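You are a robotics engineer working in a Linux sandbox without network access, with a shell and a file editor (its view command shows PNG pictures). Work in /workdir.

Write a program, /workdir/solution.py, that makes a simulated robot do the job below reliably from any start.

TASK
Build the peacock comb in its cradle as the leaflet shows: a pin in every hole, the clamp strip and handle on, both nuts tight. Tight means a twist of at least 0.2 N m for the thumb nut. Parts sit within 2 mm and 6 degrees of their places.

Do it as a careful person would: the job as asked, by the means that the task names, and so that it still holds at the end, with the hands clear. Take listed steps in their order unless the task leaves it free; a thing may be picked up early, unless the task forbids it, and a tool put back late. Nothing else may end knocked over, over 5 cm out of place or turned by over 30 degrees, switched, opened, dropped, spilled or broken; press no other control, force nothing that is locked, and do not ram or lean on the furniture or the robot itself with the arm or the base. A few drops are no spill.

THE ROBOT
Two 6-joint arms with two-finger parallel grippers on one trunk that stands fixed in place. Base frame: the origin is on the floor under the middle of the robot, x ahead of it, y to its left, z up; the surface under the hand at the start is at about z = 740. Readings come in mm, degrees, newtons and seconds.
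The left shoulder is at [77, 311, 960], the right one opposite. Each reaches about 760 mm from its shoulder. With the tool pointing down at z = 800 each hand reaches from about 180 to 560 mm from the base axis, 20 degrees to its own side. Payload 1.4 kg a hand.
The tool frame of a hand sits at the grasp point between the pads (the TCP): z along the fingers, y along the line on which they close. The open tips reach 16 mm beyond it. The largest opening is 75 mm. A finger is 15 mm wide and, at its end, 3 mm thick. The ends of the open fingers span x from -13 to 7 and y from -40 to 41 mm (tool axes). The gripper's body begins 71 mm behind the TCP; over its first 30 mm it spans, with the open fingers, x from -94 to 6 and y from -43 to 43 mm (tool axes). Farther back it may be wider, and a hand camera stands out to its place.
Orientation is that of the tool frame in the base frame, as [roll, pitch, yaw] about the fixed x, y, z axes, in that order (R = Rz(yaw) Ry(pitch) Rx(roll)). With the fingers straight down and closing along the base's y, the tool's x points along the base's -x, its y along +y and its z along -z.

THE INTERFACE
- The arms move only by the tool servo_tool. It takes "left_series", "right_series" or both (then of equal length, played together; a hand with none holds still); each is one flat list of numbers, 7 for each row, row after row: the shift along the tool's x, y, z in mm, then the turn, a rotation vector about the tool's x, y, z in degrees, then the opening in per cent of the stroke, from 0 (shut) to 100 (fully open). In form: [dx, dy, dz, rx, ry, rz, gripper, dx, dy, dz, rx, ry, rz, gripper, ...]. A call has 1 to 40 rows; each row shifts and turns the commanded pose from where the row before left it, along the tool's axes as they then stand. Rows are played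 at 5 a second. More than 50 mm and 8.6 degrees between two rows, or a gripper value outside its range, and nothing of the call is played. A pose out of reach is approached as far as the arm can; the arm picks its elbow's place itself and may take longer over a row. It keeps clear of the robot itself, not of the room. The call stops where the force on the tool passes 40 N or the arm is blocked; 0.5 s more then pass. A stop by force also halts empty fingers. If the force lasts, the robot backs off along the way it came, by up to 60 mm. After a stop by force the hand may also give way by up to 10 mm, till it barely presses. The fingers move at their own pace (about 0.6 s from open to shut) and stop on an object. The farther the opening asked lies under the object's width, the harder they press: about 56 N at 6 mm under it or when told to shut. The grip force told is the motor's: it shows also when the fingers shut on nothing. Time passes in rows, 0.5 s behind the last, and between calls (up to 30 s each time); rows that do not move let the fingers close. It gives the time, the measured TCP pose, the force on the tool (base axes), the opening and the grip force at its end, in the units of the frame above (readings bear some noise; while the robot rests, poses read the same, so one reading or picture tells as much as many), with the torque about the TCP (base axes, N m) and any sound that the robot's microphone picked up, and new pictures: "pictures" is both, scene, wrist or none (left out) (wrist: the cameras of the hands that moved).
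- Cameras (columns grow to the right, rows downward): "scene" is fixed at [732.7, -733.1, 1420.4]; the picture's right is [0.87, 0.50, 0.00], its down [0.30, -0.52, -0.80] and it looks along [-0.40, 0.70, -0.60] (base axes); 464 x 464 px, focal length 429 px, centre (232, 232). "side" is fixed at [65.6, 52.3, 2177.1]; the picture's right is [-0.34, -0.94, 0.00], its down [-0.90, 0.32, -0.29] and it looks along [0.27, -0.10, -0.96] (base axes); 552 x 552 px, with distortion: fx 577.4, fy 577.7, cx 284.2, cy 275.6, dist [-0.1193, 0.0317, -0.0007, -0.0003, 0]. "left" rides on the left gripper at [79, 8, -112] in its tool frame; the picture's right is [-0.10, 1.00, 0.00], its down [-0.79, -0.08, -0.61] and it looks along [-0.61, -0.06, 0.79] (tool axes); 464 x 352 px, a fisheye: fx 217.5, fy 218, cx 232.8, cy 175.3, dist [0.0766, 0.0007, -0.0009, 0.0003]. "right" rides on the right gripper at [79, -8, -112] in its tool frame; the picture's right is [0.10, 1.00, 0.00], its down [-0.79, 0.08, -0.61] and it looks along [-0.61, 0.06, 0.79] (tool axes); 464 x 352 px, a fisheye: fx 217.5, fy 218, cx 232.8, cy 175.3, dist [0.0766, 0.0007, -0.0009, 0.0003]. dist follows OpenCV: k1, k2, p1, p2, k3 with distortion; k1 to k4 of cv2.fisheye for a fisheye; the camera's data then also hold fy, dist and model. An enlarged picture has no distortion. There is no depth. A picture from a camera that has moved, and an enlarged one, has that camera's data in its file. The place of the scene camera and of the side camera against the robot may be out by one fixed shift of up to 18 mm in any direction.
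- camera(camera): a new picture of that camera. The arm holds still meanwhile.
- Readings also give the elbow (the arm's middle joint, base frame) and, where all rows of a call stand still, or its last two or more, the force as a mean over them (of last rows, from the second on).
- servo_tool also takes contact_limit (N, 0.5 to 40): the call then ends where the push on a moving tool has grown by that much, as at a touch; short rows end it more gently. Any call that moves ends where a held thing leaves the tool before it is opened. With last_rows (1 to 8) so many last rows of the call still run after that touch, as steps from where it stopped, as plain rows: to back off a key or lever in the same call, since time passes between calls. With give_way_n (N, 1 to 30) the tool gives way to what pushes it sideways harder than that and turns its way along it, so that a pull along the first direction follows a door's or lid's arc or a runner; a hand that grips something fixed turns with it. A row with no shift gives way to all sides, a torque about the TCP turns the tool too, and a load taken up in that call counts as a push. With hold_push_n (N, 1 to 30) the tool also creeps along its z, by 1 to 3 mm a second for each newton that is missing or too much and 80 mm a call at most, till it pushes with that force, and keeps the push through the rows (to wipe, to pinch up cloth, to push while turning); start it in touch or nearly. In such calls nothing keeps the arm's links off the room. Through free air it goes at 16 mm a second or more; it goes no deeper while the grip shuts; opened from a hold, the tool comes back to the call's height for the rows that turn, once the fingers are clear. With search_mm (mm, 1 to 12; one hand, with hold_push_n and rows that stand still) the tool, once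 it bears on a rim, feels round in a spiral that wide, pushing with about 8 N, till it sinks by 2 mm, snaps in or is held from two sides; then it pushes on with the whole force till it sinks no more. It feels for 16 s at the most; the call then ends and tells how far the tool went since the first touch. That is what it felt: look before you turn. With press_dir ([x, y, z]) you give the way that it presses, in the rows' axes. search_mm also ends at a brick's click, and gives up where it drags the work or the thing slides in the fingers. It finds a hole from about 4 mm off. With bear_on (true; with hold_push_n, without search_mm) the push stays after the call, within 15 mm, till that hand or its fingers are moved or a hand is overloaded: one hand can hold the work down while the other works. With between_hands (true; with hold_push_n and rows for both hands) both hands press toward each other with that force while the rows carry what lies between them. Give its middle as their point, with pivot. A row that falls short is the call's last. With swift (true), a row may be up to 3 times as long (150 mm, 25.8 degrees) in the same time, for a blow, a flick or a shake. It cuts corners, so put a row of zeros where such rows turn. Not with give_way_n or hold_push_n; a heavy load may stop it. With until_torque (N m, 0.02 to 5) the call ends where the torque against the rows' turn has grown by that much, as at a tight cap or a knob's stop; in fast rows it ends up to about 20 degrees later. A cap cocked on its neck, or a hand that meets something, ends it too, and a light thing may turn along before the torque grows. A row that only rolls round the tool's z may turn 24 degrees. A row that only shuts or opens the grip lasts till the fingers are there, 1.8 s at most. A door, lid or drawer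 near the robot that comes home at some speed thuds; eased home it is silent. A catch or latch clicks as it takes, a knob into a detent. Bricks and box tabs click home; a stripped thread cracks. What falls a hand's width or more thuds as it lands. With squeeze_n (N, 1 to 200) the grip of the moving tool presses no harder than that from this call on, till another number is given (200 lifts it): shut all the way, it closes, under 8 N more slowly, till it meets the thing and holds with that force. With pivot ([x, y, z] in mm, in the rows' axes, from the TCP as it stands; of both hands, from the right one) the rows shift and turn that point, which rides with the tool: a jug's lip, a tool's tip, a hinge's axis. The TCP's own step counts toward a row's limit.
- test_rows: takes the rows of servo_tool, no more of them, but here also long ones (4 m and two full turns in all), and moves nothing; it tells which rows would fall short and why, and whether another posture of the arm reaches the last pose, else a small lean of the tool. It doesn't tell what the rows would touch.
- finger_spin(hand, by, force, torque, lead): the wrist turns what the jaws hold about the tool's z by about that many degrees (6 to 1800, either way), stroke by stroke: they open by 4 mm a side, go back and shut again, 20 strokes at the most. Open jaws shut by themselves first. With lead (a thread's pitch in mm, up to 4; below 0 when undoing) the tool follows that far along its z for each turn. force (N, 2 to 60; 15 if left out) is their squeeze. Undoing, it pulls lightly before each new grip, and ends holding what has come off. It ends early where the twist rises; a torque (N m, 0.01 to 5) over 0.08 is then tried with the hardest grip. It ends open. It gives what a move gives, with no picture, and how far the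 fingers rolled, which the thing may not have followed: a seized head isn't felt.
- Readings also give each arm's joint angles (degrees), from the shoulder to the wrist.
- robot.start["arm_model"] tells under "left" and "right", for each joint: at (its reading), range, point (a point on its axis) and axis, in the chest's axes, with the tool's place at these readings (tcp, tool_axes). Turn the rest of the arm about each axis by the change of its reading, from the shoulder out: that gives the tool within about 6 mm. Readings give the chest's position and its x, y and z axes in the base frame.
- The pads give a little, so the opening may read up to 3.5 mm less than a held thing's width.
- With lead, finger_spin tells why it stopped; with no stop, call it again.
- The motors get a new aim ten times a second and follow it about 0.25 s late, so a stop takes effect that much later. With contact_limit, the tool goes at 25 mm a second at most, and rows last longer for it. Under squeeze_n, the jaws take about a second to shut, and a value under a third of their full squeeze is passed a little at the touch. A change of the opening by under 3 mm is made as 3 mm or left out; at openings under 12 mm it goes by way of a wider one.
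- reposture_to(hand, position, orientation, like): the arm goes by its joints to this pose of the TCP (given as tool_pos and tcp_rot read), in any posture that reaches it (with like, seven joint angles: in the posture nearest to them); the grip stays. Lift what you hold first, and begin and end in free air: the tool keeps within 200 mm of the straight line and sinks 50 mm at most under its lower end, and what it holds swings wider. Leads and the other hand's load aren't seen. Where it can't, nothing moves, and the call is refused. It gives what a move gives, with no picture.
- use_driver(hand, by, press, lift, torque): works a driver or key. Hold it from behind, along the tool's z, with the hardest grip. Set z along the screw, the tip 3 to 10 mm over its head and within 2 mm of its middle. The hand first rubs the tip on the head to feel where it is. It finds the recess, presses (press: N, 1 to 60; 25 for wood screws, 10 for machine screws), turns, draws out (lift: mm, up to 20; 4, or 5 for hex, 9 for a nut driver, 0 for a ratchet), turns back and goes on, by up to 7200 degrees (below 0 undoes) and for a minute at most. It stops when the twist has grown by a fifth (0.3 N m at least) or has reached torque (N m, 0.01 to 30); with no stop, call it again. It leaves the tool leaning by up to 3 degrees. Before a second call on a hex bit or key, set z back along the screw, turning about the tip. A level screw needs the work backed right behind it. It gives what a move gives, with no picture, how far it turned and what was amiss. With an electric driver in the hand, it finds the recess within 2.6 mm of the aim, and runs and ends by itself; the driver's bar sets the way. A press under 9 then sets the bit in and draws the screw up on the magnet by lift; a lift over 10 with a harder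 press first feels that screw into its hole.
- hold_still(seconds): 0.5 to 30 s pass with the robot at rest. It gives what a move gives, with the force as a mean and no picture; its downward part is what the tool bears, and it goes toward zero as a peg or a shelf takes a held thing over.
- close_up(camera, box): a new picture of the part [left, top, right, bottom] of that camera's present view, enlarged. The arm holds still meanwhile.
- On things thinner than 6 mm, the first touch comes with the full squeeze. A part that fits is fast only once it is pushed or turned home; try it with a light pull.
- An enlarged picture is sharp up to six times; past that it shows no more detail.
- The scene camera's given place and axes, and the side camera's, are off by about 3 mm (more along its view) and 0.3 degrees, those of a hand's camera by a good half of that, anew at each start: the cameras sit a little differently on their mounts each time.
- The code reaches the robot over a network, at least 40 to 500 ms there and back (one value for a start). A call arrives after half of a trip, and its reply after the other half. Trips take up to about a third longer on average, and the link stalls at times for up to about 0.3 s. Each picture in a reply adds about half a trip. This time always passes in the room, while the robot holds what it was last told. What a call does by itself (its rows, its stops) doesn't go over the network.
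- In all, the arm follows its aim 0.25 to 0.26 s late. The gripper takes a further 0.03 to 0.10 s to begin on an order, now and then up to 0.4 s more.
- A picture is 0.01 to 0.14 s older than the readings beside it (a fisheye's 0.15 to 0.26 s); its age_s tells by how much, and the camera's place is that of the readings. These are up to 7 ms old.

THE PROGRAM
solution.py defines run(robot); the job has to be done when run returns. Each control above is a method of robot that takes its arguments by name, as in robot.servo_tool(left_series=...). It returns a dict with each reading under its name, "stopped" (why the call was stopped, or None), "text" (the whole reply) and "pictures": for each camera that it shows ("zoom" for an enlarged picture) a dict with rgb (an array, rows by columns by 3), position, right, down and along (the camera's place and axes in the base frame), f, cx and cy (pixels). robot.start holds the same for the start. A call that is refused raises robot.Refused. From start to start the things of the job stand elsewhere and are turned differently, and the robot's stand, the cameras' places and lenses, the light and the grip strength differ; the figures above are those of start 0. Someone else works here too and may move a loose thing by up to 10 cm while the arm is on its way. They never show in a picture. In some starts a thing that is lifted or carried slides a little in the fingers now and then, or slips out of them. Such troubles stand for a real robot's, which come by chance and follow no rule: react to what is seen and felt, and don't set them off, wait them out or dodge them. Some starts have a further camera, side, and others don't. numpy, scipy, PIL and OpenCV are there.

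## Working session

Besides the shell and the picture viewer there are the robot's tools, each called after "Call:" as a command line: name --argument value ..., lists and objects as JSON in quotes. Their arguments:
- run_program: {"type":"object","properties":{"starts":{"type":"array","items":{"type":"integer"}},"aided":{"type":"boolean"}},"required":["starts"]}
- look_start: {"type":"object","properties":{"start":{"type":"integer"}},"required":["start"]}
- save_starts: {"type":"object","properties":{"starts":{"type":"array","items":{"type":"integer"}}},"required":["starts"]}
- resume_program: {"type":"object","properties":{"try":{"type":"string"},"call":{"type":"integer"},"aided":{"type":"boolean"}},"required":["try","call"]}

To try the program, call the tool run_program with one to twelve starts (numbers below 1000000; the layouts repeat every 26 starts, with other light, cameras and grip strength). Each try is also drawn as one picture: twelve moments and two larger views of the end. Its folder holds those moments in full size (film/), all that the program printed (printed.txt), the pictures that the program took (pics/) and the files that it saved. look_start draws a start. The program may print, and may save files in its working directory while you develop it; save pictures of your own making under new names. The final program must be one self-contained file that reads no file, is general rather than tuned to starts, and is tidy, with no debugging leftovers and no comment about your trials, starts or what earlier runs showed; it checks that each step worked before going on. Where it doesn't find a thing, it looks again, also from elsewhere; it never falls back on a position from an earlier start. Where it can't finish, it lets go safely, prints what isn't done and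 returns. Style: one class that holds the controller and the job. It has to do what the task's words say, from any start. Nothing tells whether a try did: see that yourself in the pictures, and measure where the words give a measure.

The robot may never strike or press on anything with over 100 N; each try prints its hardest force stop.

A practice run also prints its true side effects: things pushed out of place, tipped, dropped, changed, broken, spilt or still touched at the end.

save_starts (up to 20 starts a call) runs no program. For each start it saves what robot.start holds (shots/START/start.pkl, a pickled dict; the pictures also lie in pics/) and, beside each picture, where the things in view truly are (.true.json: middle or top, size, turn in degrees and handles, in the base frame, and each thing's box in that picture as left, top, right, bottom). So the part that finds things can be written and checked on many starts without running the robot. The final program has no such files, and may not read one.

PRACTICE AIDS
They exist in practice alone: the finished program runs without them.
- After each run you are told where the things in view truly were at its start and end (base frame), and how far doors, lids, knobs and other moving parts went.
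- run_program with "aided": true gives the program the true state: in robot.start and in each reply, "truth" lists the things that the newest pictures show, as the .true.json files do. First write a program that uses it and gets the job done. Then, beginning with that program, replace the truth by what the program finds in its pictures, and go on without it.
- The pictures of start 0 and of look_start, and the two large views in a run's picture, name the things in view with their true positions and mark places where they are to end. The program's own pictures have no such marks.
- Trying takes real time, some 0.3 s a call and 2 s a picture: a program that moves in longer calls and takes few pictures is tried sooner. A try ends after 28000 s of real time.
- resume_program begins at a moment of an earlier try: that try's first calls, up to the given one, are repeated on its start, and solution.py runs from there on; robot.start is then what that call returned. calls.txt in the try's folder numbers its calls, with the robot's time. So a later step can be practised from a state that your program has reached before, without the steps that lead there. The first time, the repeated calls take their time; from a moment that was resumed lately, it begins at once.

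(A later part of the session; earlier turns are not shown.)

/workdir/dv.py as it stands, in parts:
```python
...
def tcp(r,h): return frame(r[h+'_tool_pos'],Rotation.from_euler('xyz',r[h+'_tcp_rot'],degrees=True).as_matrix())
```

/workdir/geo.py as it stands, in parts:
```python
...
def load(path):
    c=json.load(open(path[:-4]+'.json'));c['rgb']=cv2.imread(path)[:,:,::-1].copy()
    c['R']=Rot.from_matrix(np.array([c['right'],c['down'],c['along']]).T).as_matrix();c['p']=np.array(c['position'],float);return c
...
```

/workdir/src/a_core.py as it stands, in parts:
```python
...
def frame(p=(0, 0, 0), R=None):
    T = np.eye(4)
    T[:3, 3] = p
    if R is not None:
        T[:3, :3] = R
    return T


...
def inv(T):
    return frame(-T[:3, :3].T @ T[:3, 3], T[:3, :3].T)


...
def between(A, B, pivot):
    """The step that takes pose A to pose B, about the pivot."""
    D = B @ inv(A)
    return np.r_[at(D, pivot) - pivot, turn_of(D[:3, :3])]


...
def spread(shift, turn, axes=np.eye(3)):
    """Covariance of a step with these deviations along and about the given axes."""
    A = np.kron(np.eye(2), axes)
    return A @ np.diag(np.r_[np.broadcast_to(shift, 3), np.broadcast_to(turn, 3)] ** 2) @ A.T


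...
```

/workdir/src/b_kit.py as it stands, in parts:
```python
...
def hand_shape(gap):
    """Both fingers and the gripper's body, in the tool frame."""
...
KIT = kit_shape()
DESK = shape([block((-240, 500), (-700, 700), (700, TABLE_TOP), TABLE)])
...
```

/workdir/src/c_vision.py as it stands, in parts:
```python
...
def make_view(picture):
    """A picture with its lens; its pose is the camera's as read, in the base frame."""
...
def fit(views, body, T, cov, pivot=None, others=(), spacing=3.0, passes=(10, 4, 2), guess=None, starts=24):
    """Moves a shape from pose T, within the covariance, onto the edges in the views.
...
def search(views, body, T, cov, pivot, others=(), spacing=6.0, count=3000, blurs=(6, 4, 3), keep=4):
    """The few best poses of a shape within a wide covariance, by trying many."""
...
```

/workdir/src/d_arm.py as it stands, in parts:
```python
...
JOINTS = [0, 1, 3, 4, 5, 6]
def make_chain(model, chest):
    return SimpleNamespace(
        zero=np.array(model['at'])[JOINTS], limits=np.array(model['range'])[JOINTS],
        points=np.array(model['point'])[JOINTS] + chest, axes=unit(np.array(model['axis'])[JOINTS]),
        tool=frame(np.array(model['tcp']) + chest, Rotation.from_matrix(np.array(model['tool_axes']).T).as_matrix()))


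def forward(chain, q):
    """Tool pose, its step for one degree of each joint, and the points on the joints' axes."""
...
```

```bash
cd /workdir; python3 -c "import matplotlib; print(matplotlib.__version__)"; cat > tmp/t5.py <<'EOF'
exec(open('/workdir/dv.py').read())
L=pickle.load(open('runs/007_start0/log.pkl','rb'));s=pickle.load(open('shots/0/start.pkl','rb'));h='right'
ch=make_chain(s['arm_model'][h],np.array(s['chest position']));K=frame((511,-20,0));I=np.eye(4)
def qof(r):
    q=np.array(r[h+'_joint angles'])[JOINTS];T,J,_=forward(ch,q);e=between(T,tcp(r,h),T[:3,3]);W=1/np.array([.08,.08,.08,.04,.04,.04])
    A=np.r_[J*W[:,None],np.eye(6)/.03];return q+np.linalg.lstsq(A,np.r_[e*W,np.zeros(6)],rcond=None)[0]
Q=np.array([qof(e['r']) for e in L[1:]]);A=np.array([e['tag'][2] for e in L[1:]]);Jn=np.array([e['tag'][0] for e in L[1:]])
im=np.full((1000,1800,3),255,np.uint8)
D0=None
for j in range(6):
    m=Jn==j;a=A[m,j];q=Q[m,j];ox,oy=(j%3)*600,(j//3)*500
    for g in np.arange(-2,2.1,.5): cv2.line(im,(ox,int(oy+250-g*120)),(ox+590,int(oy+250-g*120)),(0,0,0) if g==0 else (200,200,200))
    for k in range(6):
        e=(Q-A)[m,k];pts=np.c_[ox+np.arange(len(e))*8.5+5,oy+250-e*120].astype(np.int32)
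        cv2.polylines(im,[pts],False,(0,0,255) if k==j else (170,220,170),2 if k==j else 1)
    print(j,'dq',np.diff(q)[:39].round(2));print('   rest err',(q-a)[40:])
    out=[]
    for e,qq in zip([e for e,mm in zip(L[1:],m) if mm],Q[m]):
        if h in e['r'].get('pictures',{}):
            v=make_view(e['r']['pictures'][h]);T=inv(K)@tcp(e['r'],h);v.pose=inv(K)@v.pose;v.hidden=[(hand_shape(22),T)];piv=T[:3,3];oth=[(DESK,I)]
            if D0 is None: D0=search([v],KIT,I,spread(7,3),piv,oth)[0]
            r=fit([v],KIT,I,spread(7,3),piv,oth,guess=D0);D0=r.pose
            d=between(T,inv(r.pose)@T,piv);J=forward(ch,qq)[1];W=np.linalg.inv(r.cov);out.append((qq[j],J[:,j]@W@d/(J[:,j]@W@J[:,j])))
    if out: o=np.array(out);print('   read',o[:,0]-o[0,0]);print('   true-read',o[:,1]-o[0,1])
cv2.imwrite('tmp/a.png',im)
EOF
python3 tmp/t5.py
```

```text
0 dq [ 0.07  0.2   0.19  0.12  0.12  0.11  0.16  0.18  0.11  0.11  0.23  0.17  0.04 -0.01 -0.05 -0.06 -0.09 -0.06 -0.08 -0.12 -0.26 -0.08 -0.17 -0.08 -0.12 -0.25 -0.07 -0.1  -0.22 -0.11 -0.23 -0.14 -0.11 -0.15 -0.14 -0.15
 -0.11 -0.21 -0.1 ]
   rest err [-0.23 -0.23 -0.16 -0.2   0.28  0.12  0.14  0.19  0.   -0.29 -0.23 -0.27 -0.22 -0.17 -0.16 -0.22 -0.03  0.25  0.26  0.26  0.28  0.23  0.19  0.21 -0.24  0.2  -0.3 ]
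   read [ 0.    0.39  0.63  0.9   1.18  1.53  1.74  1.67  1.52  1.38  1.    0.74  0.54  0.22 -0.09 -0.43 -0.68 -0.98 -1.23 -1.54]
   true-read [ 0.   -0.01 -0.04 -0.02 -0.04 -0.03 -0.05  0.05  0.18  0.3   0.29  0.26  0.29  0.29  0.29  0.32  0.32  0.32  0.35  0.31]
1 dq [ 0.    0.05  0.01  0.15  0.07  0.1   0.01  0.55  0.    0.01  0.48  0.05  0.01 -0.01 -0.01  0.02 -0.01 -0.01  0.02 -0.04  0.02  0.    0.01 -0.02 -0.04  0.01 -0.04 -0.35 -0.04 -0.11  0.02 -0.46 -0.06 -0.   -0.33 -0.12
 -0.06 -0.34  0.02]
   rest err [ 0.1  -0.84 -0.8  -0.84  0.13  0.97  1.    1.1   0.71  0.3  -0.06 -0.48 -0.86 -0.91 -0.83 -0.93 -0.52 -0.15  0.22  0.64  1.02  1.26  1.09  1.1  -1.05  1.35 -0.35]
2 dq [ 0.15  0.05  0.17  0.01  0.38  0.02  0.33  0.01  0.01  0.5  -0.    0.08  0.33  0.   -0.01 -0.   -0.26 -0.15 -0.14 -0.17 -0.17 -0.12 -0.21 -0.25  0.04 -0.06 -0.1  -0.4  -0.3  -0.03 -0.06 -0.08 -0.31 -0.3  -0.03  0.02
 -0.   -0.19 -0.01]
   rest err [-0.41 -0.43 -0.59 -0.51  0.46  0.47  0.73  0.38 -0.02 -0.34 -0.53 -0.44 -0.75 -0.33 -0.24 -0.24  0.07  0.38  0.17  0.14  0.45  0.55  0.47  0.65 -0.16  0.34 -0.37]
3 dq [ 0.04 -0.   -0.02  0.69 -0.    0.    0.01 -0.01  0.68  0.04 -0.03  0.14  0.   -0.    0.    0.07 -0.06  0.    0.04 -0.   -0.28  0.   -0.11 -0.   -0.06  0.   -0.81  0.   -0.   -0.23 -0.16  0.04 -0.18 -0.1  -0.   -0.88
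  0.   -0.4  -0.01]
   rest err [-0.44 -0.42 -0.12 -0.55  0.25  0.95  0.49  0.86  0.29 -0.1  -0.2  -0.59 -0.54 -0.21 -0.65 -0.44 -0.03  0.28  0.7   0.41  0.8   0.7   0.7   0.76 -0.52  0.7  -0.26]
4 dq [ 0.    0.19  0.    0.37 -0.   -0.01  0.4   0.01  0.3  -0.   -0.01  0.2   0.31  0.    0.    0.   -0.   -0.   -0.3   0.   -0.09  0.01 -0.37 -0.    0.05 -0.38  0.   -0.3   0.   -0.36  0.   -0.33  0.   -0.3   0.    0.
 -0.3   0.   -0.3 ]
   rest err [ 0.14  0.06 -0.16 -0.46  0.25  0.45  0.64  0.64  0.26  0.14 -0.13 -0.26 -0.36 -0.46 -0.05 -0.46 -0.04  0.29  0.46  0.48  0.53  0.57  0.67  0.74 -0.16  0.48 -0.23]
   read [ 0.    0.19  0.56  0.95  1.26  1.25  1.76  1.77  1.76  1.46  1.37  1.    1.05  0.67  0.37  0.   -0.33 -0.63 -0.93 -1.23]
   true-read [ 0.   -0.01  0.01 -0.17 -0.01 -0.14 -0.07  0.03  0.17  0.12  0.26  0.17  0.23  0.19  0.16  0.2   0.19  0.18  0.21  0.19]
5 dq [-0.01  0.02  0.03  0.    0.48  0.    0.    0.51  0.    0.    0.5  -0.    0.06  0.   -0.08  0.01  0.   -0.    0.   -0.23  0.   -0.06 -0.22  0.   -0.28 -0.   -0.22  0.   -0.28 -0.28 -0.03 -0.22  0.03 -0.28  0.   -0.23
 -0.22  0.   -0.29]
   rest err [-0.16 -0.45 -0.52 -0.35  0.24  0.44  0.54  0.52  0.16 -0.24 -0.43 -0.63 -0.37 -0.66 -0.43 -0.18  0.17  0.23  0.63  0.45  0.57  0.46  0.65  0.55 -0.56  0.44 -0.36]
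   read [ 0.    0.04  0.53  0.53  1.04  1.54  1.6   1.52  1.53  1.53  1.3   1.02  0.74  0.52  0.23 -0.08 -0.27 -0.55 -1.   -1.29]
   true-read [ 0.   -0.02  0.01 -0.   -0.07  0.05 -0.02  0.   -0.01 -0.03  0.05  0.09  0.03  0.03 -0.04 -0.03 -0.01  0.04  0.03 -0.01]Traceback (most recent call last):
  File "<string>", line 1, in <module>
    import matplotlib; print(matplotlib.__version__)
    ^^^^^^^^^^^^^^^^^
ModuleNotFoundError: No module named 'matplotlib'
```

View /workdir/tmp/a.png

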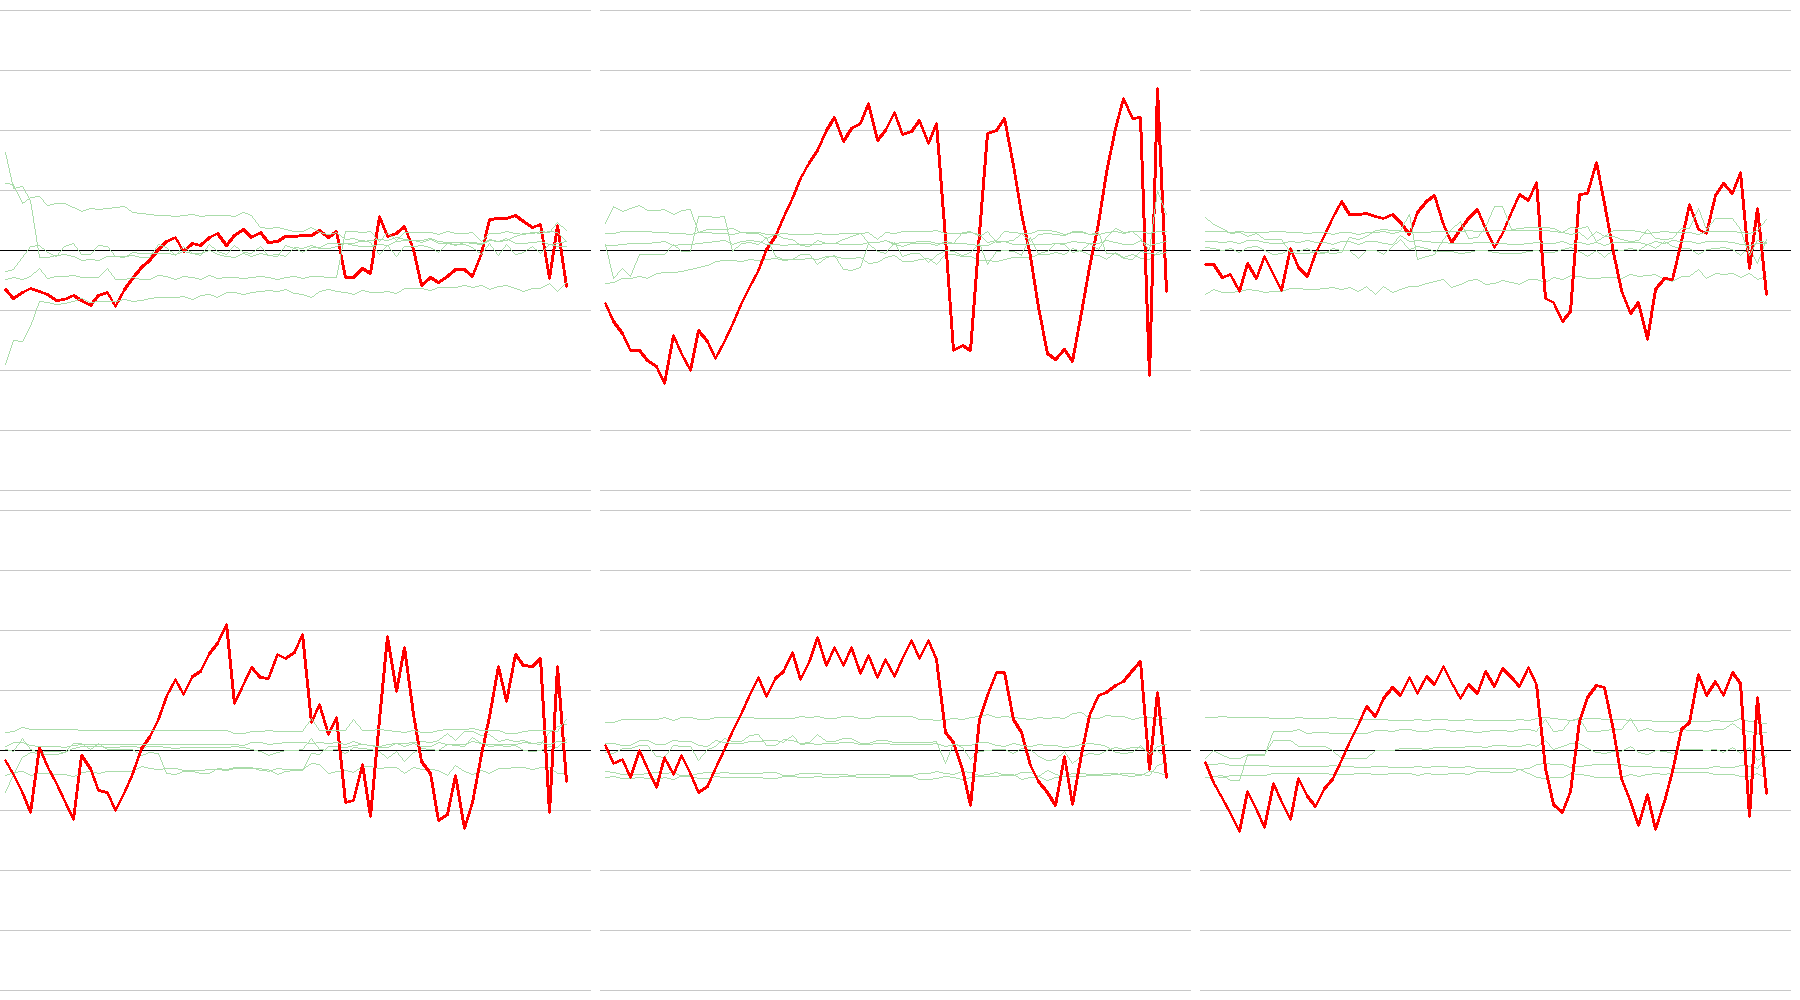

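```bash
cd /workdir && ls && wc -l src/*.py && cat src/a_core.py src/b_kit.py
```

```text
base.py
dv.py
geo.py
kin.py
mont.py
pics
runs
shots
solution.py
src
start0
tmp
  138 src/a_core.py
   57 src/b_kit.py
  195 src/c_vision.py
   39 src/d_arm.py
  429 total
"""Builds the peacock comb: eight pins, the clamp strip, the handle and two thumb nuts.

The arms' readings are too coarse for this, so the hand cameras are used as the measure: shapes of
the kit are fitted to the edges in their pictures. All poses are 4 x 4 matrices in mm. The kit frame
has its origin on the floor under the middle of the comb bar, y along the bar and z up.
"""
from types import SimpleNamespace

import cv2
import numpy as np
from scipy.spatial import ConvexHull
from scipy.spatial.transform import Rotation

X, Y, Z = np.eye(3)
DEG = np.pi / 180


# ---------------------------------------------------------------- poses

def unit(v):
    return v / (np.linalg.norm(v, axis=-1, keepdims=True) + 1e-12)


def frame(p=(0, 0, 0), R=None):
    T = np.eye(4)
    T[:3, 3] = p
    if R is not None:
        T[:3, :3] = R
    return T


def spin(vector):
    """Rotation matrix of a rotation vector in degrees."""
    return Rotation.from_rotvec(np.asarray(vector, float) * DEG).as_matrix()


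def turn_of(R):
    """Rotation vector, in degrees, of a rotation matrix."""
    return Rotation.from_matrix(R).as_rotvec() / DEG


def inv(T):
    return frame(-T[:3, :3].T @ T[:3, 3], T[:3, :3].T)


def at(T, points):
    return np.asarray(points, float) @ T[:3, :3].T + T[:3, 3]


def nudge(step, pivot):
    """The motion that turns by step[3:] about the pivot and shifts by step[:3]."""
    R = spin(step[3:])
    return frame(pivot + step[:3] - R @ pivot, R)


def between(A, B, pivot):
    """The step that takes pose A to pose B, about the pivot."""
    D = B @ inv(A)
    return np.r_[at(D, pivot) - pivot, turn_of(D[:3, :3])]


def lean(heading, pitch, roll=0.0):
    """Tool axes with the fingers pitched from straight down toward the heading."""
    return spin(Z * heading) @ spin(-Y * pitch) @ spin(X * roll) @ np.diag([-1.0, 1.0, -1.0])


def spread(shift, turn, axes=np.eye(3)):
    """Covariance of a step with these deviations along and about the given axes."""
    A = np.kron(np.eye(2), axes)
    return A @ np.diag(np.r_[np.broadcast_to(shift, 3), np.broadcast_to(turn, 3)] ** 2) @ A.T


# ---------------------------------------------------------------- shapes

UNKNOWN, MAPLE, PLY, TABLE, WALNUT, HOLE, RED, BRASS, STEEL, ROBOT = range(10)
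SHADE = np.array([0, 1, 1, -1, -1, -1, -1, 0, 0, 0])


def solid(points, material, flank=None):
    """A convex solid: its face planes with their materials, and its edges cut into short pieces."""
    points = np.asarray(points, float)
    hull = ConvexHull(points)
    pieces = []
    for i, (corners, others) in enumerate(zip(hull.simplices, hull.neighbors)):
        for k, j in enumerate(others):
            m, n = hull.equations[i, :3], hull.equations[j, :3]
            if i < j and m @ n < 0.9999:
                a, b = points[np.delete(corners, k)]
                cuts = np.linspace(a, b, int(np.linalg.norm(b - a) / 6) + 2)
                pieces += [(p, q, m, n) for p, q in zip(cuts, cuts[1:])]
    middle = (points.min(0) + points.max(0)) / 2
    planes = np.unique(hull.equations.round(5), axis=0)
    return SimpleNamespace(planes=planes, edges=np.array(pieces), points=points,
                           middle=middle, radius=np.linalg.norm(points - middle, axis=1).max(),
                           materials=np.where(planes[:, 2] > 0.9, material, flank or material))


def block(xs, ys, zs, material, flank=None):
    return solid([(x, y, z) for x in xs for y in ys for z in zs], material, flank)


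def turned(profile, material, place=(0, 0, 0), axes=np.eye(3), sides=24):
    """A convex solid of revolution from (radius, height) pairs."""
    angles = np.arange(sides) * 2 * np.pi / sides
    grow = 2 / (1 + np.cos(np.pi / sides))
    points = [(grow * r * np.cos(a), grow * r * np.sin(a), z) for r, z in profile for a in angles]
    return solid(at(frame(place, axes), points), material)


def shape(solids):
    return SimpleNamespace(solids=solids, edges=np.concatenate([s.edges for s in solids]),
                           points=np.concatenate([s.points for s in solids]))


def cast(origin, rays, scene):
    """Distance, material and face normal where each ray first meets the (shape, pose) pairs."""
    reach = np.full(len(rays), np.inf)
    material = np.zeros(len(rays), int)
    normal = np.zeros((len(rays), 3))
    for body, T in scene:
        o, d = at(inv(T), origin), rays @ T[:3, :3]
        for s in body.solids:
            c = s.middle - o
            near = np.flatnonzero(c @ c - (d @ c) ** 2 < s.radius ** 2)
            if not len(near):
                continue
            slope = d[near] @ s.planes[:, :3].T + 1e-12
            t = -(s.planes[:, :3] @ o + s.planes[:, 3]) / slope
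            entries = np.where(slope < 0, t, -np.inf)
            enter = entries.max(1)
            hit = (enter < np.where(slope > 0, t, np.inf).min(1)) & (enter > 0) & (enter < reach[near])
            reach[near[hit]] = enter[hit]
            face = entries[hit].argmax(1)
            material[near[hit]] = s.materials[face]
            normal[near[hit]] = s.planes[face, :3] @ T[:3, :3].T
    return reach, material, normal


# ---------------------------------------------------------------- the kit's measures

TABLE_TOP, BOARD_TOP, BAR_TOP, STUD_TOP = 740.0, 753.0, 808.8, 846.3
RACK_TOP = 807.0
BOARD_X, BOARD_Y = (-180.0, 119.6), (-410.0, 410.0)
SIDES = {'left': 1, 'right': -1}
NEAR_ROW = [(-11.0, y) for y in (77.0, 33.0, -11.0, -55.0)]
FAR_ROW = [(11.0, y) for y in (55.0, 11.0, -33.0, -77.0)]
RACK_X, RACK_Y = 20.0, (200.0, 242.0, 284.0, 326.0)
STUD_Y = 108.0
PIN_HEAD, PIN_SHANK = 12.0, 50.0
STRIP_THICK, FOOT_THICK, NUT_HIGH, NUT_WIDE = 8.0, 3.0, 15.0, 26.0
GRIP_HEIGHT = 34.0


def bore(radius, x, y, z):
    return turned([(radius, -0.02), (radius, 0.02)], HOLE, (x, y, z), sides=16)


def kit_shape():
    solids = [block(BOARD_X, BOARD_Y, (TABLE_TOP, BOARD_TOP), PLY, TABLE),
              block((-21, 21), (-125, 125), (795, BAR_TOP), MAPLE)]
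    for s in (1, -1):
        solids += [block((-30, 30), (94 * s, 136 * s), (BOARD_TOP, 795), WALNUT),
                   block((-30, 30), (125.5 * s, 136 * s), (795, 803.7), WALNUT),
                   block((-30, -21.5), (94 * s, 125.5 * s), (795, 803.7), WALNUT),
                   block((21.5, 30), (94 * s, 125.5 * s), (795, 803.7), WALNUT),
                   block((8, 32), (175 * s, 351 * s), (793, RACK_TOP), WALNUT),
                   block((8, 32), (175 * s, 185 * s), (BOARD_TOP, 793), WALNUT),
                   block((8, 32), (341 * s, 351 * s), (BOARD_TOP, 793), WALNUT),
                   turned([(3, BAR_TOP), (3, 841.5), (1, STUD_TOP)], STEEL, (0, STUD_Y * s, 0), sides=16)]
    return shape(solids)


def hand_shape(gap):
    """Both fingers and the gripper's body, in the tool frame."""
    solids = [block((-94, 6), (-48, 48), (-100, -62), ROBOT), block((-74, -14), (-32, 32), (-200, -100), ROBOT)]
    for s in (1, -1):
        corners = [(7, 0, 16), (-5.7, 0, 16), (7, 2.5, 16), (-5.7, 2.5, 16),
                   (7, 0, -62), (-72, 0, -62), (7, 38, -62), (-72, 38, -62)]
        solids.append(solid([(x, s * (y + gap / 2), z) for x, y, z in corners], ROBOT))
    return shape(solids)


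KIT = kit_shape()
DESK = shape([block((-240, 500), (-700, 700), (700, TABLE_TOP), TABLE)])
PIN = shape([turned([(6, 0), (6, PIN_HEAD)], BRASS),
             turned([(0.25, -PIN_SHANK), (1, 4 - PIN_SHANK), (1, 0)], STEEL, sides=12)])
STRIP = shape([block((-19, 19), (-125, 125), (0, STRIP_THICK), WALNUT)]
              + [bore(3.75, 0, STUD_Y * s, STRIP_THICK) for s in (1, -1)])
HANDLE = shape([block((-11, 11), (63 * s, 121 * s), (0, FOOT_THICK), BRASS) for s in (1, -1)]
               + [block((-11, 11), (63 * s, 66 * s), (FOOT_THICK, 44), BRASS) for s in (1, -1)]
               + [turned([(7, -63), (9.5, -35), (10, 0), (9.5, 35), (7, 63)], RED, (0, 0, GRIP_HEIGHT), spin(X * 90))])
NUT = shape([turned([(12.8, 5), (12.8, NUT_HIGH - 1), (12.2, NUT_HIGH)], BRASS, sides=32), turned([(7.5, 0), (7.5, 5)], BRASS),
             bore(3.1, 0, 0, NUT_HIGH)])
```

```bash
cd /workdir && cat src/c_vision.py src/d_arm.py dv.py base.py
```

```text
# ---------------------------------------------------------------- pictures

def make_view(picture):
    """A picture with its lens; its pose is the camera's as read, in the base frame."""
    axes = np.array([picture['right'], picture['down'], picture['along']], float).T
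    rgb = np.asarray(picture['rgb'])[:, :, :3].astype(np.float32)
    return SimpleNamespace(
        rgb=rgb, smooth=cv2.GaussianBlur(rgb, (0, 0), 0.6), maps={},
        pose=frame(picture['position'], Rotation.from_matrix(axes).as_matrix()),
        f=np.array([picture['f'], picture.get('fy', picture['f'])], float),
        centre=np.array([picture['cx'], picture['cy']], float) - 0.5,
        lens=picture.get('model'), dist=picture.get('dist'), size=np.array(rgb.shape[1::-1]))


def project(view, points):
    """Pixels of points; those behind the camera land far outside the picture."""
    x, y, z = np.moveaxis((points - view.pose[:3, 3]) @ view.pose[:3, :3], -1, 0)
    r = np.hypot(x, y) + 1e-9
    if view.lens == 'fisheye':
        k = view.dist
        t = np.arctan2(r, z)
        seen = t < 1.0
        scale = t * (1 + t * t * (k[0] + t * t * (k[1] + t * t * (k[2] + t * t * k[3])))) / r
        x, y = x * scale, y * scale
    else:
        seen = z > r * (0.8 if view.lens else 0.2)
        z = np.where(seen, z, 1e9)
        x, y = x / z, y / z
        if view.lens:
            k1, k2, p1, p2, k3 = view.dist
            s = x * x + y * y
            scale = 1 + s * (k1 + s * (k2 + s * k3))
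            x, y = (x * scale + 2 * p1 * x * y + p2 * (s + 2 * x * x),
                    y * scale + 2 * p2 * x * y + p1 * (s + 2 * y * y))
    return np.where(seen[..., None], np.stack([x, y], -1) * view.f + view.centre, -1e4)


def inside(view, pixels, margin=2):
    return ((pixels > margin) & (pixels < view.size - 1 - margin)).all(-1)


def sample(image, pixels):
    """Interpolated picture values at an array of pixels (rows by columns by 2)."""
    return cv2.remap(image, pixels.astype(np.float32), None, cv2.INTER_LINEAR, borderMode=cv2.BORDER_REPLICATE)


def outline(view, body, T, others=(), spacing=3.0):
    """Points on the edges of a shape that should show in the view, with the kind of each edge."""
    eye = view.pose[:3, 3]
    a, b, m, n = np.moveaxis(body.edges, 1, 0)
    to_eye = at(inv(T), eye) - a
    front_m, front_n = (m * to_eye).sum(1) > 0, (n * to_eye).sum(1) > 0
    keep = (front_m != front_n) | (front_m & ((m * n).sum(1) < 0.5))
    a, b = at(T, a[keep]), at(T, b[keep])
    ua, ub = project(view, a), project(view, b)
    keep = (inside(view, ua) | inside(view, ub)) & (np.minimum(ua, ub) > -9e3).all(1)
    a, b, length = a[keep], b[keep], np.linalg.norm(ub - ua, axis=1)[keep] + 1e-9
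    marks = np.arange(spacing / 2, length.sum(), spacing)
    k = np.searchsorted(np.cumsum(length), marks)
    points = b[k] + (a[k] - b[k]) * ((np.cumsum(length)[k] - marks) / length[k])[:, None]
    along = unit(b[k] - a[k])
    rays = unit(points - eye)
    across = unit(np.cross(rays, along))
    aside = across * 1.0 / view.f[0]
    reach, material, normal = cast(eye, unit(np.r_[rays - aside, rays + aside, rays]), [(body, T), *others])
    material, normal = material.reshape(3, -1)[:2], normal.reshape(3, -1, 3)
    visible = reach[2 * len(rays):] > np.linalg.norm(points - eye, axis=1) - 0.5
    same = material[0] == material[1]
    fold = (normal[0] * normal[1]).sum(1) < 0.7
    sign = (SHADE[material[1]] - SHADE[material[0]]) // 2 * (SHADE[material].prod(0) != 0)
    weight = np.where(sign != 0, 1.0, np.where(same, 0.4, 0.7))
    keep = visible & (~same | fold) & inside(view, project(view, points))
    return SimpleNamespace(points=points[keep], along=along[keep], across=across[keep], sign=sign[keep],
                           weight=weight[keep], material=material.T[keep])


def normals(view, points, along, across):
    """Pixels of edge points, and the picture's direction across each edge."""
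    u = project(view, points)
    t = unit(project(view, points + along * 0.1) - u)
    n = np.stack([-t[..., 1], t[..., 0]], -1)
    side = ((project(view, points + across * 0.1) - u) * n).sum(-1, keepdims=True)
    return u, n * np.sign(side)


def edge_candidates(view, line, u, n, reach, count=4):
    """The strongest steps in the picture across each edge point: offsets in pixels, and strengths."""
    offsets = np.arange(-reach - 2, reach + 2.5, 1.0)
    t = np.stack([-n[:, 1], n[:, 0]], 1)
    pixels = u[:, None] + n[:, None] * offsets[:, None]
    profile = sum(sample(view.smooth, pixels + t[:, None] * s) for s in (-1, 0, 1)) / 3
    step = (profile[:, 2:] - profile[:, :-2]) / 2
    slope = np.where(line.sign[:, None] != 0, step.mean(2) * line.sign[:, None], np.sqrt((step ** 2).mean(2)))
    slope = np.maximum(slope, 0) * inside(view, pixels[:, 1:-1], 1)
    before, here, after = slope[:, :-2], slope[:, 1:-1], slope[:, 2:]
    contrast = here / (profile[:, 2:-2].mean(2) + 15)
    strength = np.where((here >= before) & (here > after), contrast ** 2 / (contrast ** 2 + 0.06 ** 2), 0)
    place = offsets[2:-2] + (after - before) / (2 * np.maximum(2 * here - before - after, 1e-6))
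    best = np.argsort(-strength * (1 + 0.1 * contrast), axis=1)[:, :count]
    return np.take_along_axis(np.clip(place, -99, 99), best, 1), np.take_along_axis(strength, best, 1)


def fit(views, body, T, cov, pivot=None, others=(), spacing=3.0, passes=(10, 4, 2), guess=None, starts=24):
    """Moves a shape from pose T, within the covariance, onto the edges in the views.

    The result has the pose, its covariance, and the share of the expected edges that was found.
    """
    pivot = T[:3, 3].copy() if pivot is None else pivot
    prior, T = T, T if guess is None else guess
    stiffness = np.linalg.inv(cov + np.eye(6) * 1e-8)
    random = np.random.default_rng(0)
    result = SimpleNamespace(pose=T, cov=cov, found=0.0, count=0, support=0.0)
    for index, reach in enumerate(passes):
        rows = []
        base = between(prior, T, pivot)
        moved = pivot + base[:3]
        for view in views:
            line = outline(view, body, T, [*others, *getattr(view, 'hidden', ())], spacing)
            if len(line.points):
                u, n = normals(view, line.points, line.along, line.across)
                slide = np.stack([((project(view, line.points + e * 0.05) - u) * n).sum(1) / 0.05 for e in (X, Y, Z)], 1)
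                rows.append((np.c_[slide, np.cross(line.points - moved, slide) * DEG], line.weight,
                             *edge_candidates(view, line, u, n, reach)))
        if not rows:
            return result
        J, weight, place, strength = (np.concatenate(c) for c in zip(*rows))
        trust = weight * min(1.0, 150 / len(J))
        steps = np.zeros((1, 6))
        if index == 0:
            tries = random.multivariate_normal(np.zeros(6), cov, starts)
            size = np.sqrt(((tries @ J.T) ** 2).mean(1, keepdims=True))
            steps = np.r_[steps, tries * np.minimum(1, 0.5 * reach / (size + 1e-9))]
        for width in np.geomspace(max(0.3 * reach, 0.8), max(0.1 * reach, 0.6), 8):
            miss = place - (steps @ J.T)[:, :, None]
            match = strength * np.exp(-0.5 * (miss / width) ** 2)
            pull = trust[:, None] * match / (match.sum(2, keepdims=True) + 0.25) / width ** 2
            H = np.einsum('mn,ni,nj->mij', pull.sum(2), J, J, optimize=True) + stiffness
            steps = np.linalg.solve(H, ((pull * place).sum(2) @ J - stiffness @ base)[:, :, None])[:, :, 0]
        total = steps + base
        score = np.log1p(match.sum(2) / 0.25) @ trust - 0.5 * ((total @ stiffness) * total).sum(1)
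        best = score.argmax()
        T = nudge(steps[best], moved) @ T
        hits = match[best].max(1)
        result = SimpleNamespace(pose=T, cov=np.linalg.inv(H[best]), found=hits @ weight / weight.sum(),
                                 count=len(J), support=hits @ weight)
    return result


def edge_maps(view, blur):
    """How near each pixel is to a step of brightness (12 directions) or of colour (12 more)."""
    if blur not in view.maps:
        level = cv2.GaussianBlur(view.rgb.mean(2), (0, 0), 1.5) + 15
        gx, gy = (cv2.Sobel(view.smooth, cv2.CV_32F, *d) / 8 / level[:, :, None] for d in ((1, 0), (0, 1)))
        steps = [gx * np.cos(a) + gy * np.sin(a) for a in np.arange(12) * np.pi / 6]
        full = np.sqrt((gx ** 2 + gy ** 2).mean(2))
        maps = []
        for step in [np.maximum(s.mean(2), 0) for s in steps] + [np.sqrt((s ** 2).mean(2)) for s in steps]:
            strength = (step ** 2 / (step ** 2 + 0.08 ** 2) * (step > 0.88 * full)).astype(np.float32)
            near = cv2.GaussianBlur(cv2.dilate(strength, np.ones((blur | 1,) * 2, np.uint8)), (0, 0), blur / 2)
            maps.append(near - 0.7 * cv2.blur(near, (8 * blur + 1,) * 2))
        view.maps[blur] = np.array(maps)
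    return view.maps[blur]


def rate(view, line, motions, blur):
    """How well an outline lies on the picture's edges after each of many rigid motions."""
    scores = []
    for M in np.array_split(motions, len(motions) * len(line.points) // 200000 + 1):
        R = M[:, :3, :3].transpose(0, 2, 1)
        u, n = normals(view, line.points @ R + M[:, None, :3, 3], line.along @ R, line.across @ R)
        angle = np.arctan2(n[..., 1], n[..., 0]) + np.pi * (line.sign < 0)
        kind = np.round(angle / (np.pi / 6)).astype(int) % 12 + 12 * (line.sign == 0)
        seen = inside(view, u)
        column, row = np.moveaxis(np.round(u).astype(int) * seen[..., None], -1, 0)
        scores.append((edge_maps(view, blur)[kind, row, column] * seen) @ line.weight)
    return np.concatenate(scores)


def search(views, body, T, cov, pivot, others=(), spacing=6.0, count=3000, blurs=(6, 4, 3), keep=4):
    """The few best poses of a shape within a wide covariance, by trying many."""
    random = np.random.default_rng(0)
    lines = [outline(v, body, T, [*others, *getattr(v, 'hidden', ())], spacing) for v in views]
    steps = random.multivariate_normal(np.zeros(6), cov, count)
    for index, blur in enumerate(blurs):
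        if index:
            parents = np.repeat(steps[:count // 100], 30, 0)
            steps = np.r_[steps[:count // 100], parents + random.multivariate_normal(np.zeros(6), cov, len(parents)) * 0.35 ** index]
        motions = np.tile(np.eye(4), (len(steps), 1, 1))
        motions[:, :3, :3] = spin(steps[:, 3:])
        motions[:, :3, 3] = pivot + steps[:, :3] - motions[:, :3, :3] @ pivot
        order = np.argsort(-sum(rate(v, line, motions, blur) for v, line in zip(views, lines)))
        steps, motions = steps[order], motions[order]
    return [M @ T for M in motions[:keep]]


# ---------------------------------------------------------------- the arm's chain

JOINTS = [0, 1, 3, 4, 5, 6]


def make_chain(model, chest):
    return SimpleNamespace(
        zero=np.array(model['at'])[JOINTS], limits=np.array(model['range'])[JOINTS],
        points=np.array(model['point'])[JOINTS] + chest, axes=unit(np.array(model['axis'])[JOINTS]),
        tool=frame(np.array(model['tcp']) + chest, Rotation.from_matrix(np.array(model['tool_axes']).T).as_matrix()))


def forward(chain, q):
    """Tool pose, its step for one degree of each joint, and the points on the joints' axes."""
    T, points, axes = np.eye(4), [], []
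    for R, point, axis in zip(spin(chain.axes * (q - chain.zero)[:, None]), chain.points, chain.axes):
        points.append(at(T, point))
        axes.append(T[:3, :3] @ axis)
        T = T @ frame(point - R @ point, R)
    T = T @ chain.tool
    return T, np.r_[np.cross(axes, T[:3, 3] - np.array(points)).T * DEG, np.array(axes).T], np.array(points)


def inverse(chain, goal, q, margin=0.0):
    """Joint angles for a tool pose, from a guess; and by how much they miss it."""
    weight = np.array([1, 1, 1, 4, 4, 4.0])
    low, high = chain.limits[:, 0] + margin, chain.limits[:, 1] - margin
    low[2] = max(low[2], 5 * margin)
    for _ in range(40):
        T, J, _ = forward(chain, q)
        miss = between(T, goal, T[:3, 3]) * weight
        if np.linalg.norm(miss) < 0.01:
            break
        J = J * weight[:, None]
        step = np.linalg.solve(J.T @ J + 0.01 * np.eye(6), J.T @ miss)
        q = np.clip(q + step * min(1, 20 / np.abs(step).max()), low, high)
    return q, np.linalg.norm(miss)


"""dev helpers"""
import json,pickle,glob,time,sys
exec(''.join(open(f).read() for f in sorted(glob.glob('/workdir/src/[a-d]_*.py'))))
np.set_printoptions(precision=2,suppress=True,linewidth=220)
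def loadpic(path):
    c=json.load(open(path[:-4]+'.json'));c['rgb']=cv2.imread(path)[:,:,::-1].copy();return c
def draw(view,things,others=(),s=2,sp=3.0):
    im=cv2.resize(view.rgb.astype(np.uint8),None,fx=s,fy=s,interpolation=cv2.INTER_CUBIC)
    for i,(b,T) in enumerate(things):
        l=outline(view,b,T,[*others,*[t for j,t in enumerate(things) if j!=i],*getattr(view,'hidden',())],sp)
        for u,sg in zip(project(view,l.points),l.sign):
            cv2.circle(im,tuple(int(round(x)) for x in ((u+.5)*s-.5)*4),3,(0,255,0) if sg else (0,255,255),-1,cv2.LINE_AA,2)
    return im
def save(ims,path,cols=2):
    h=max(i.shape[0] for i in ims);w=max(i.shape[1] for i in ims);rows=(len(ims)+cols-1)//cols
    M=np.zeros((h*rows,w*min(cols,len(ims)),3),np.uint8)
    for k,i in enumerate(ims): M[k//cols*h:k//cols*h+i.shape[0],k%cols*w:k%cols*w+i.shape[1]]=i
    cv2.imwrite(path,M[:,:,::-1])
def tcp(r,h): return frame(r[h+'_tool_pos'],Rotation.from_euler('xyz',r[h+'_tcp_rot'],degrees=True).as_matrix())
import numpy as np,pickle,time
from scipy.spatial.transform import Rotation as Rot
np.set_printoptions(precision=2,suppress=True,linewidth=200)
def tool(head,pitch,roll=0):
    return (Rot.from_euler('z',head,degrees=True)*Rot.from_euler('y',-pitch,degrees=True)*Rot.from_euler('x',roll,degrees=True)).as_matrix()@np.diag([-1.,1,-1])
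def rv(R): return np.degrees(Rot.from_matrix(R).as_rotvec())
class B:
    def __init__(s,robot):
        s.robot=robot;s.r=robot.start;s.log=[]
        s.cmd={h:s.pose(h) for h in ('left','right')};s.g={'left':100,'right':100}
    def pose(s,h):
        return np.array(s.r[h+'_tool_pos']),Rot.from_euler('xyz',s.r[h+'_tcp_rot'],degrees=True).as_matrix()
    def go(s,h,p,R,g=None,step=30,turn=7,still=1,tag='',**kw):
        p0,R0=s.cmd[h];p=np.array(p,float)
        if g is not None:s.g[h]=g
        w=Rot.from_matrix(R0.T@R).as_rotvec()
        n=int(max(1,np.ceil(np.linalg.norm(p-p0)/step),np.ceil(np.degrees(np.linalg.norm(w))/turn)))
        rows=[]
        for i in range(n):
            Ri=R0@Rot.from_rotvec(w*i/n).as_matrix()
            rows+=[*(Ri.T@(p-p0)/n),*np.degrees(w/n),s.g[h]]
        rows+=[0,0,0,0,0,0,s.g[h]]*still
        s.r=s.robot.servo_tool(**{h+'_series':[float(x) for x in rows]},**kw)
        s.cmd[h]=(p,R)
        pm,Rm=s.pose(h)
        print(tag,h,'t',s.r['time_s'],'cmd',p,'err',pm-p,rv(Rm@R.T),'F',s.r[h+'_ft_force'],s.r[h+'_moment'],'gap',s.r[h+'_finger_gap'],s.r['stopped'] or '')
        s.log.append(dict(h=h,cmd=(p,R),r={k:v for k,v in s.r.items() if k!='pictures'},pic={k:{a:b for a,b in v.items() if a!='rgb'} for k,v in s.r.get('pictures',{}).items()}))
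        return s.r
    def save(s): pickle.dump(s.log,open('log.pkl','wb'))
```

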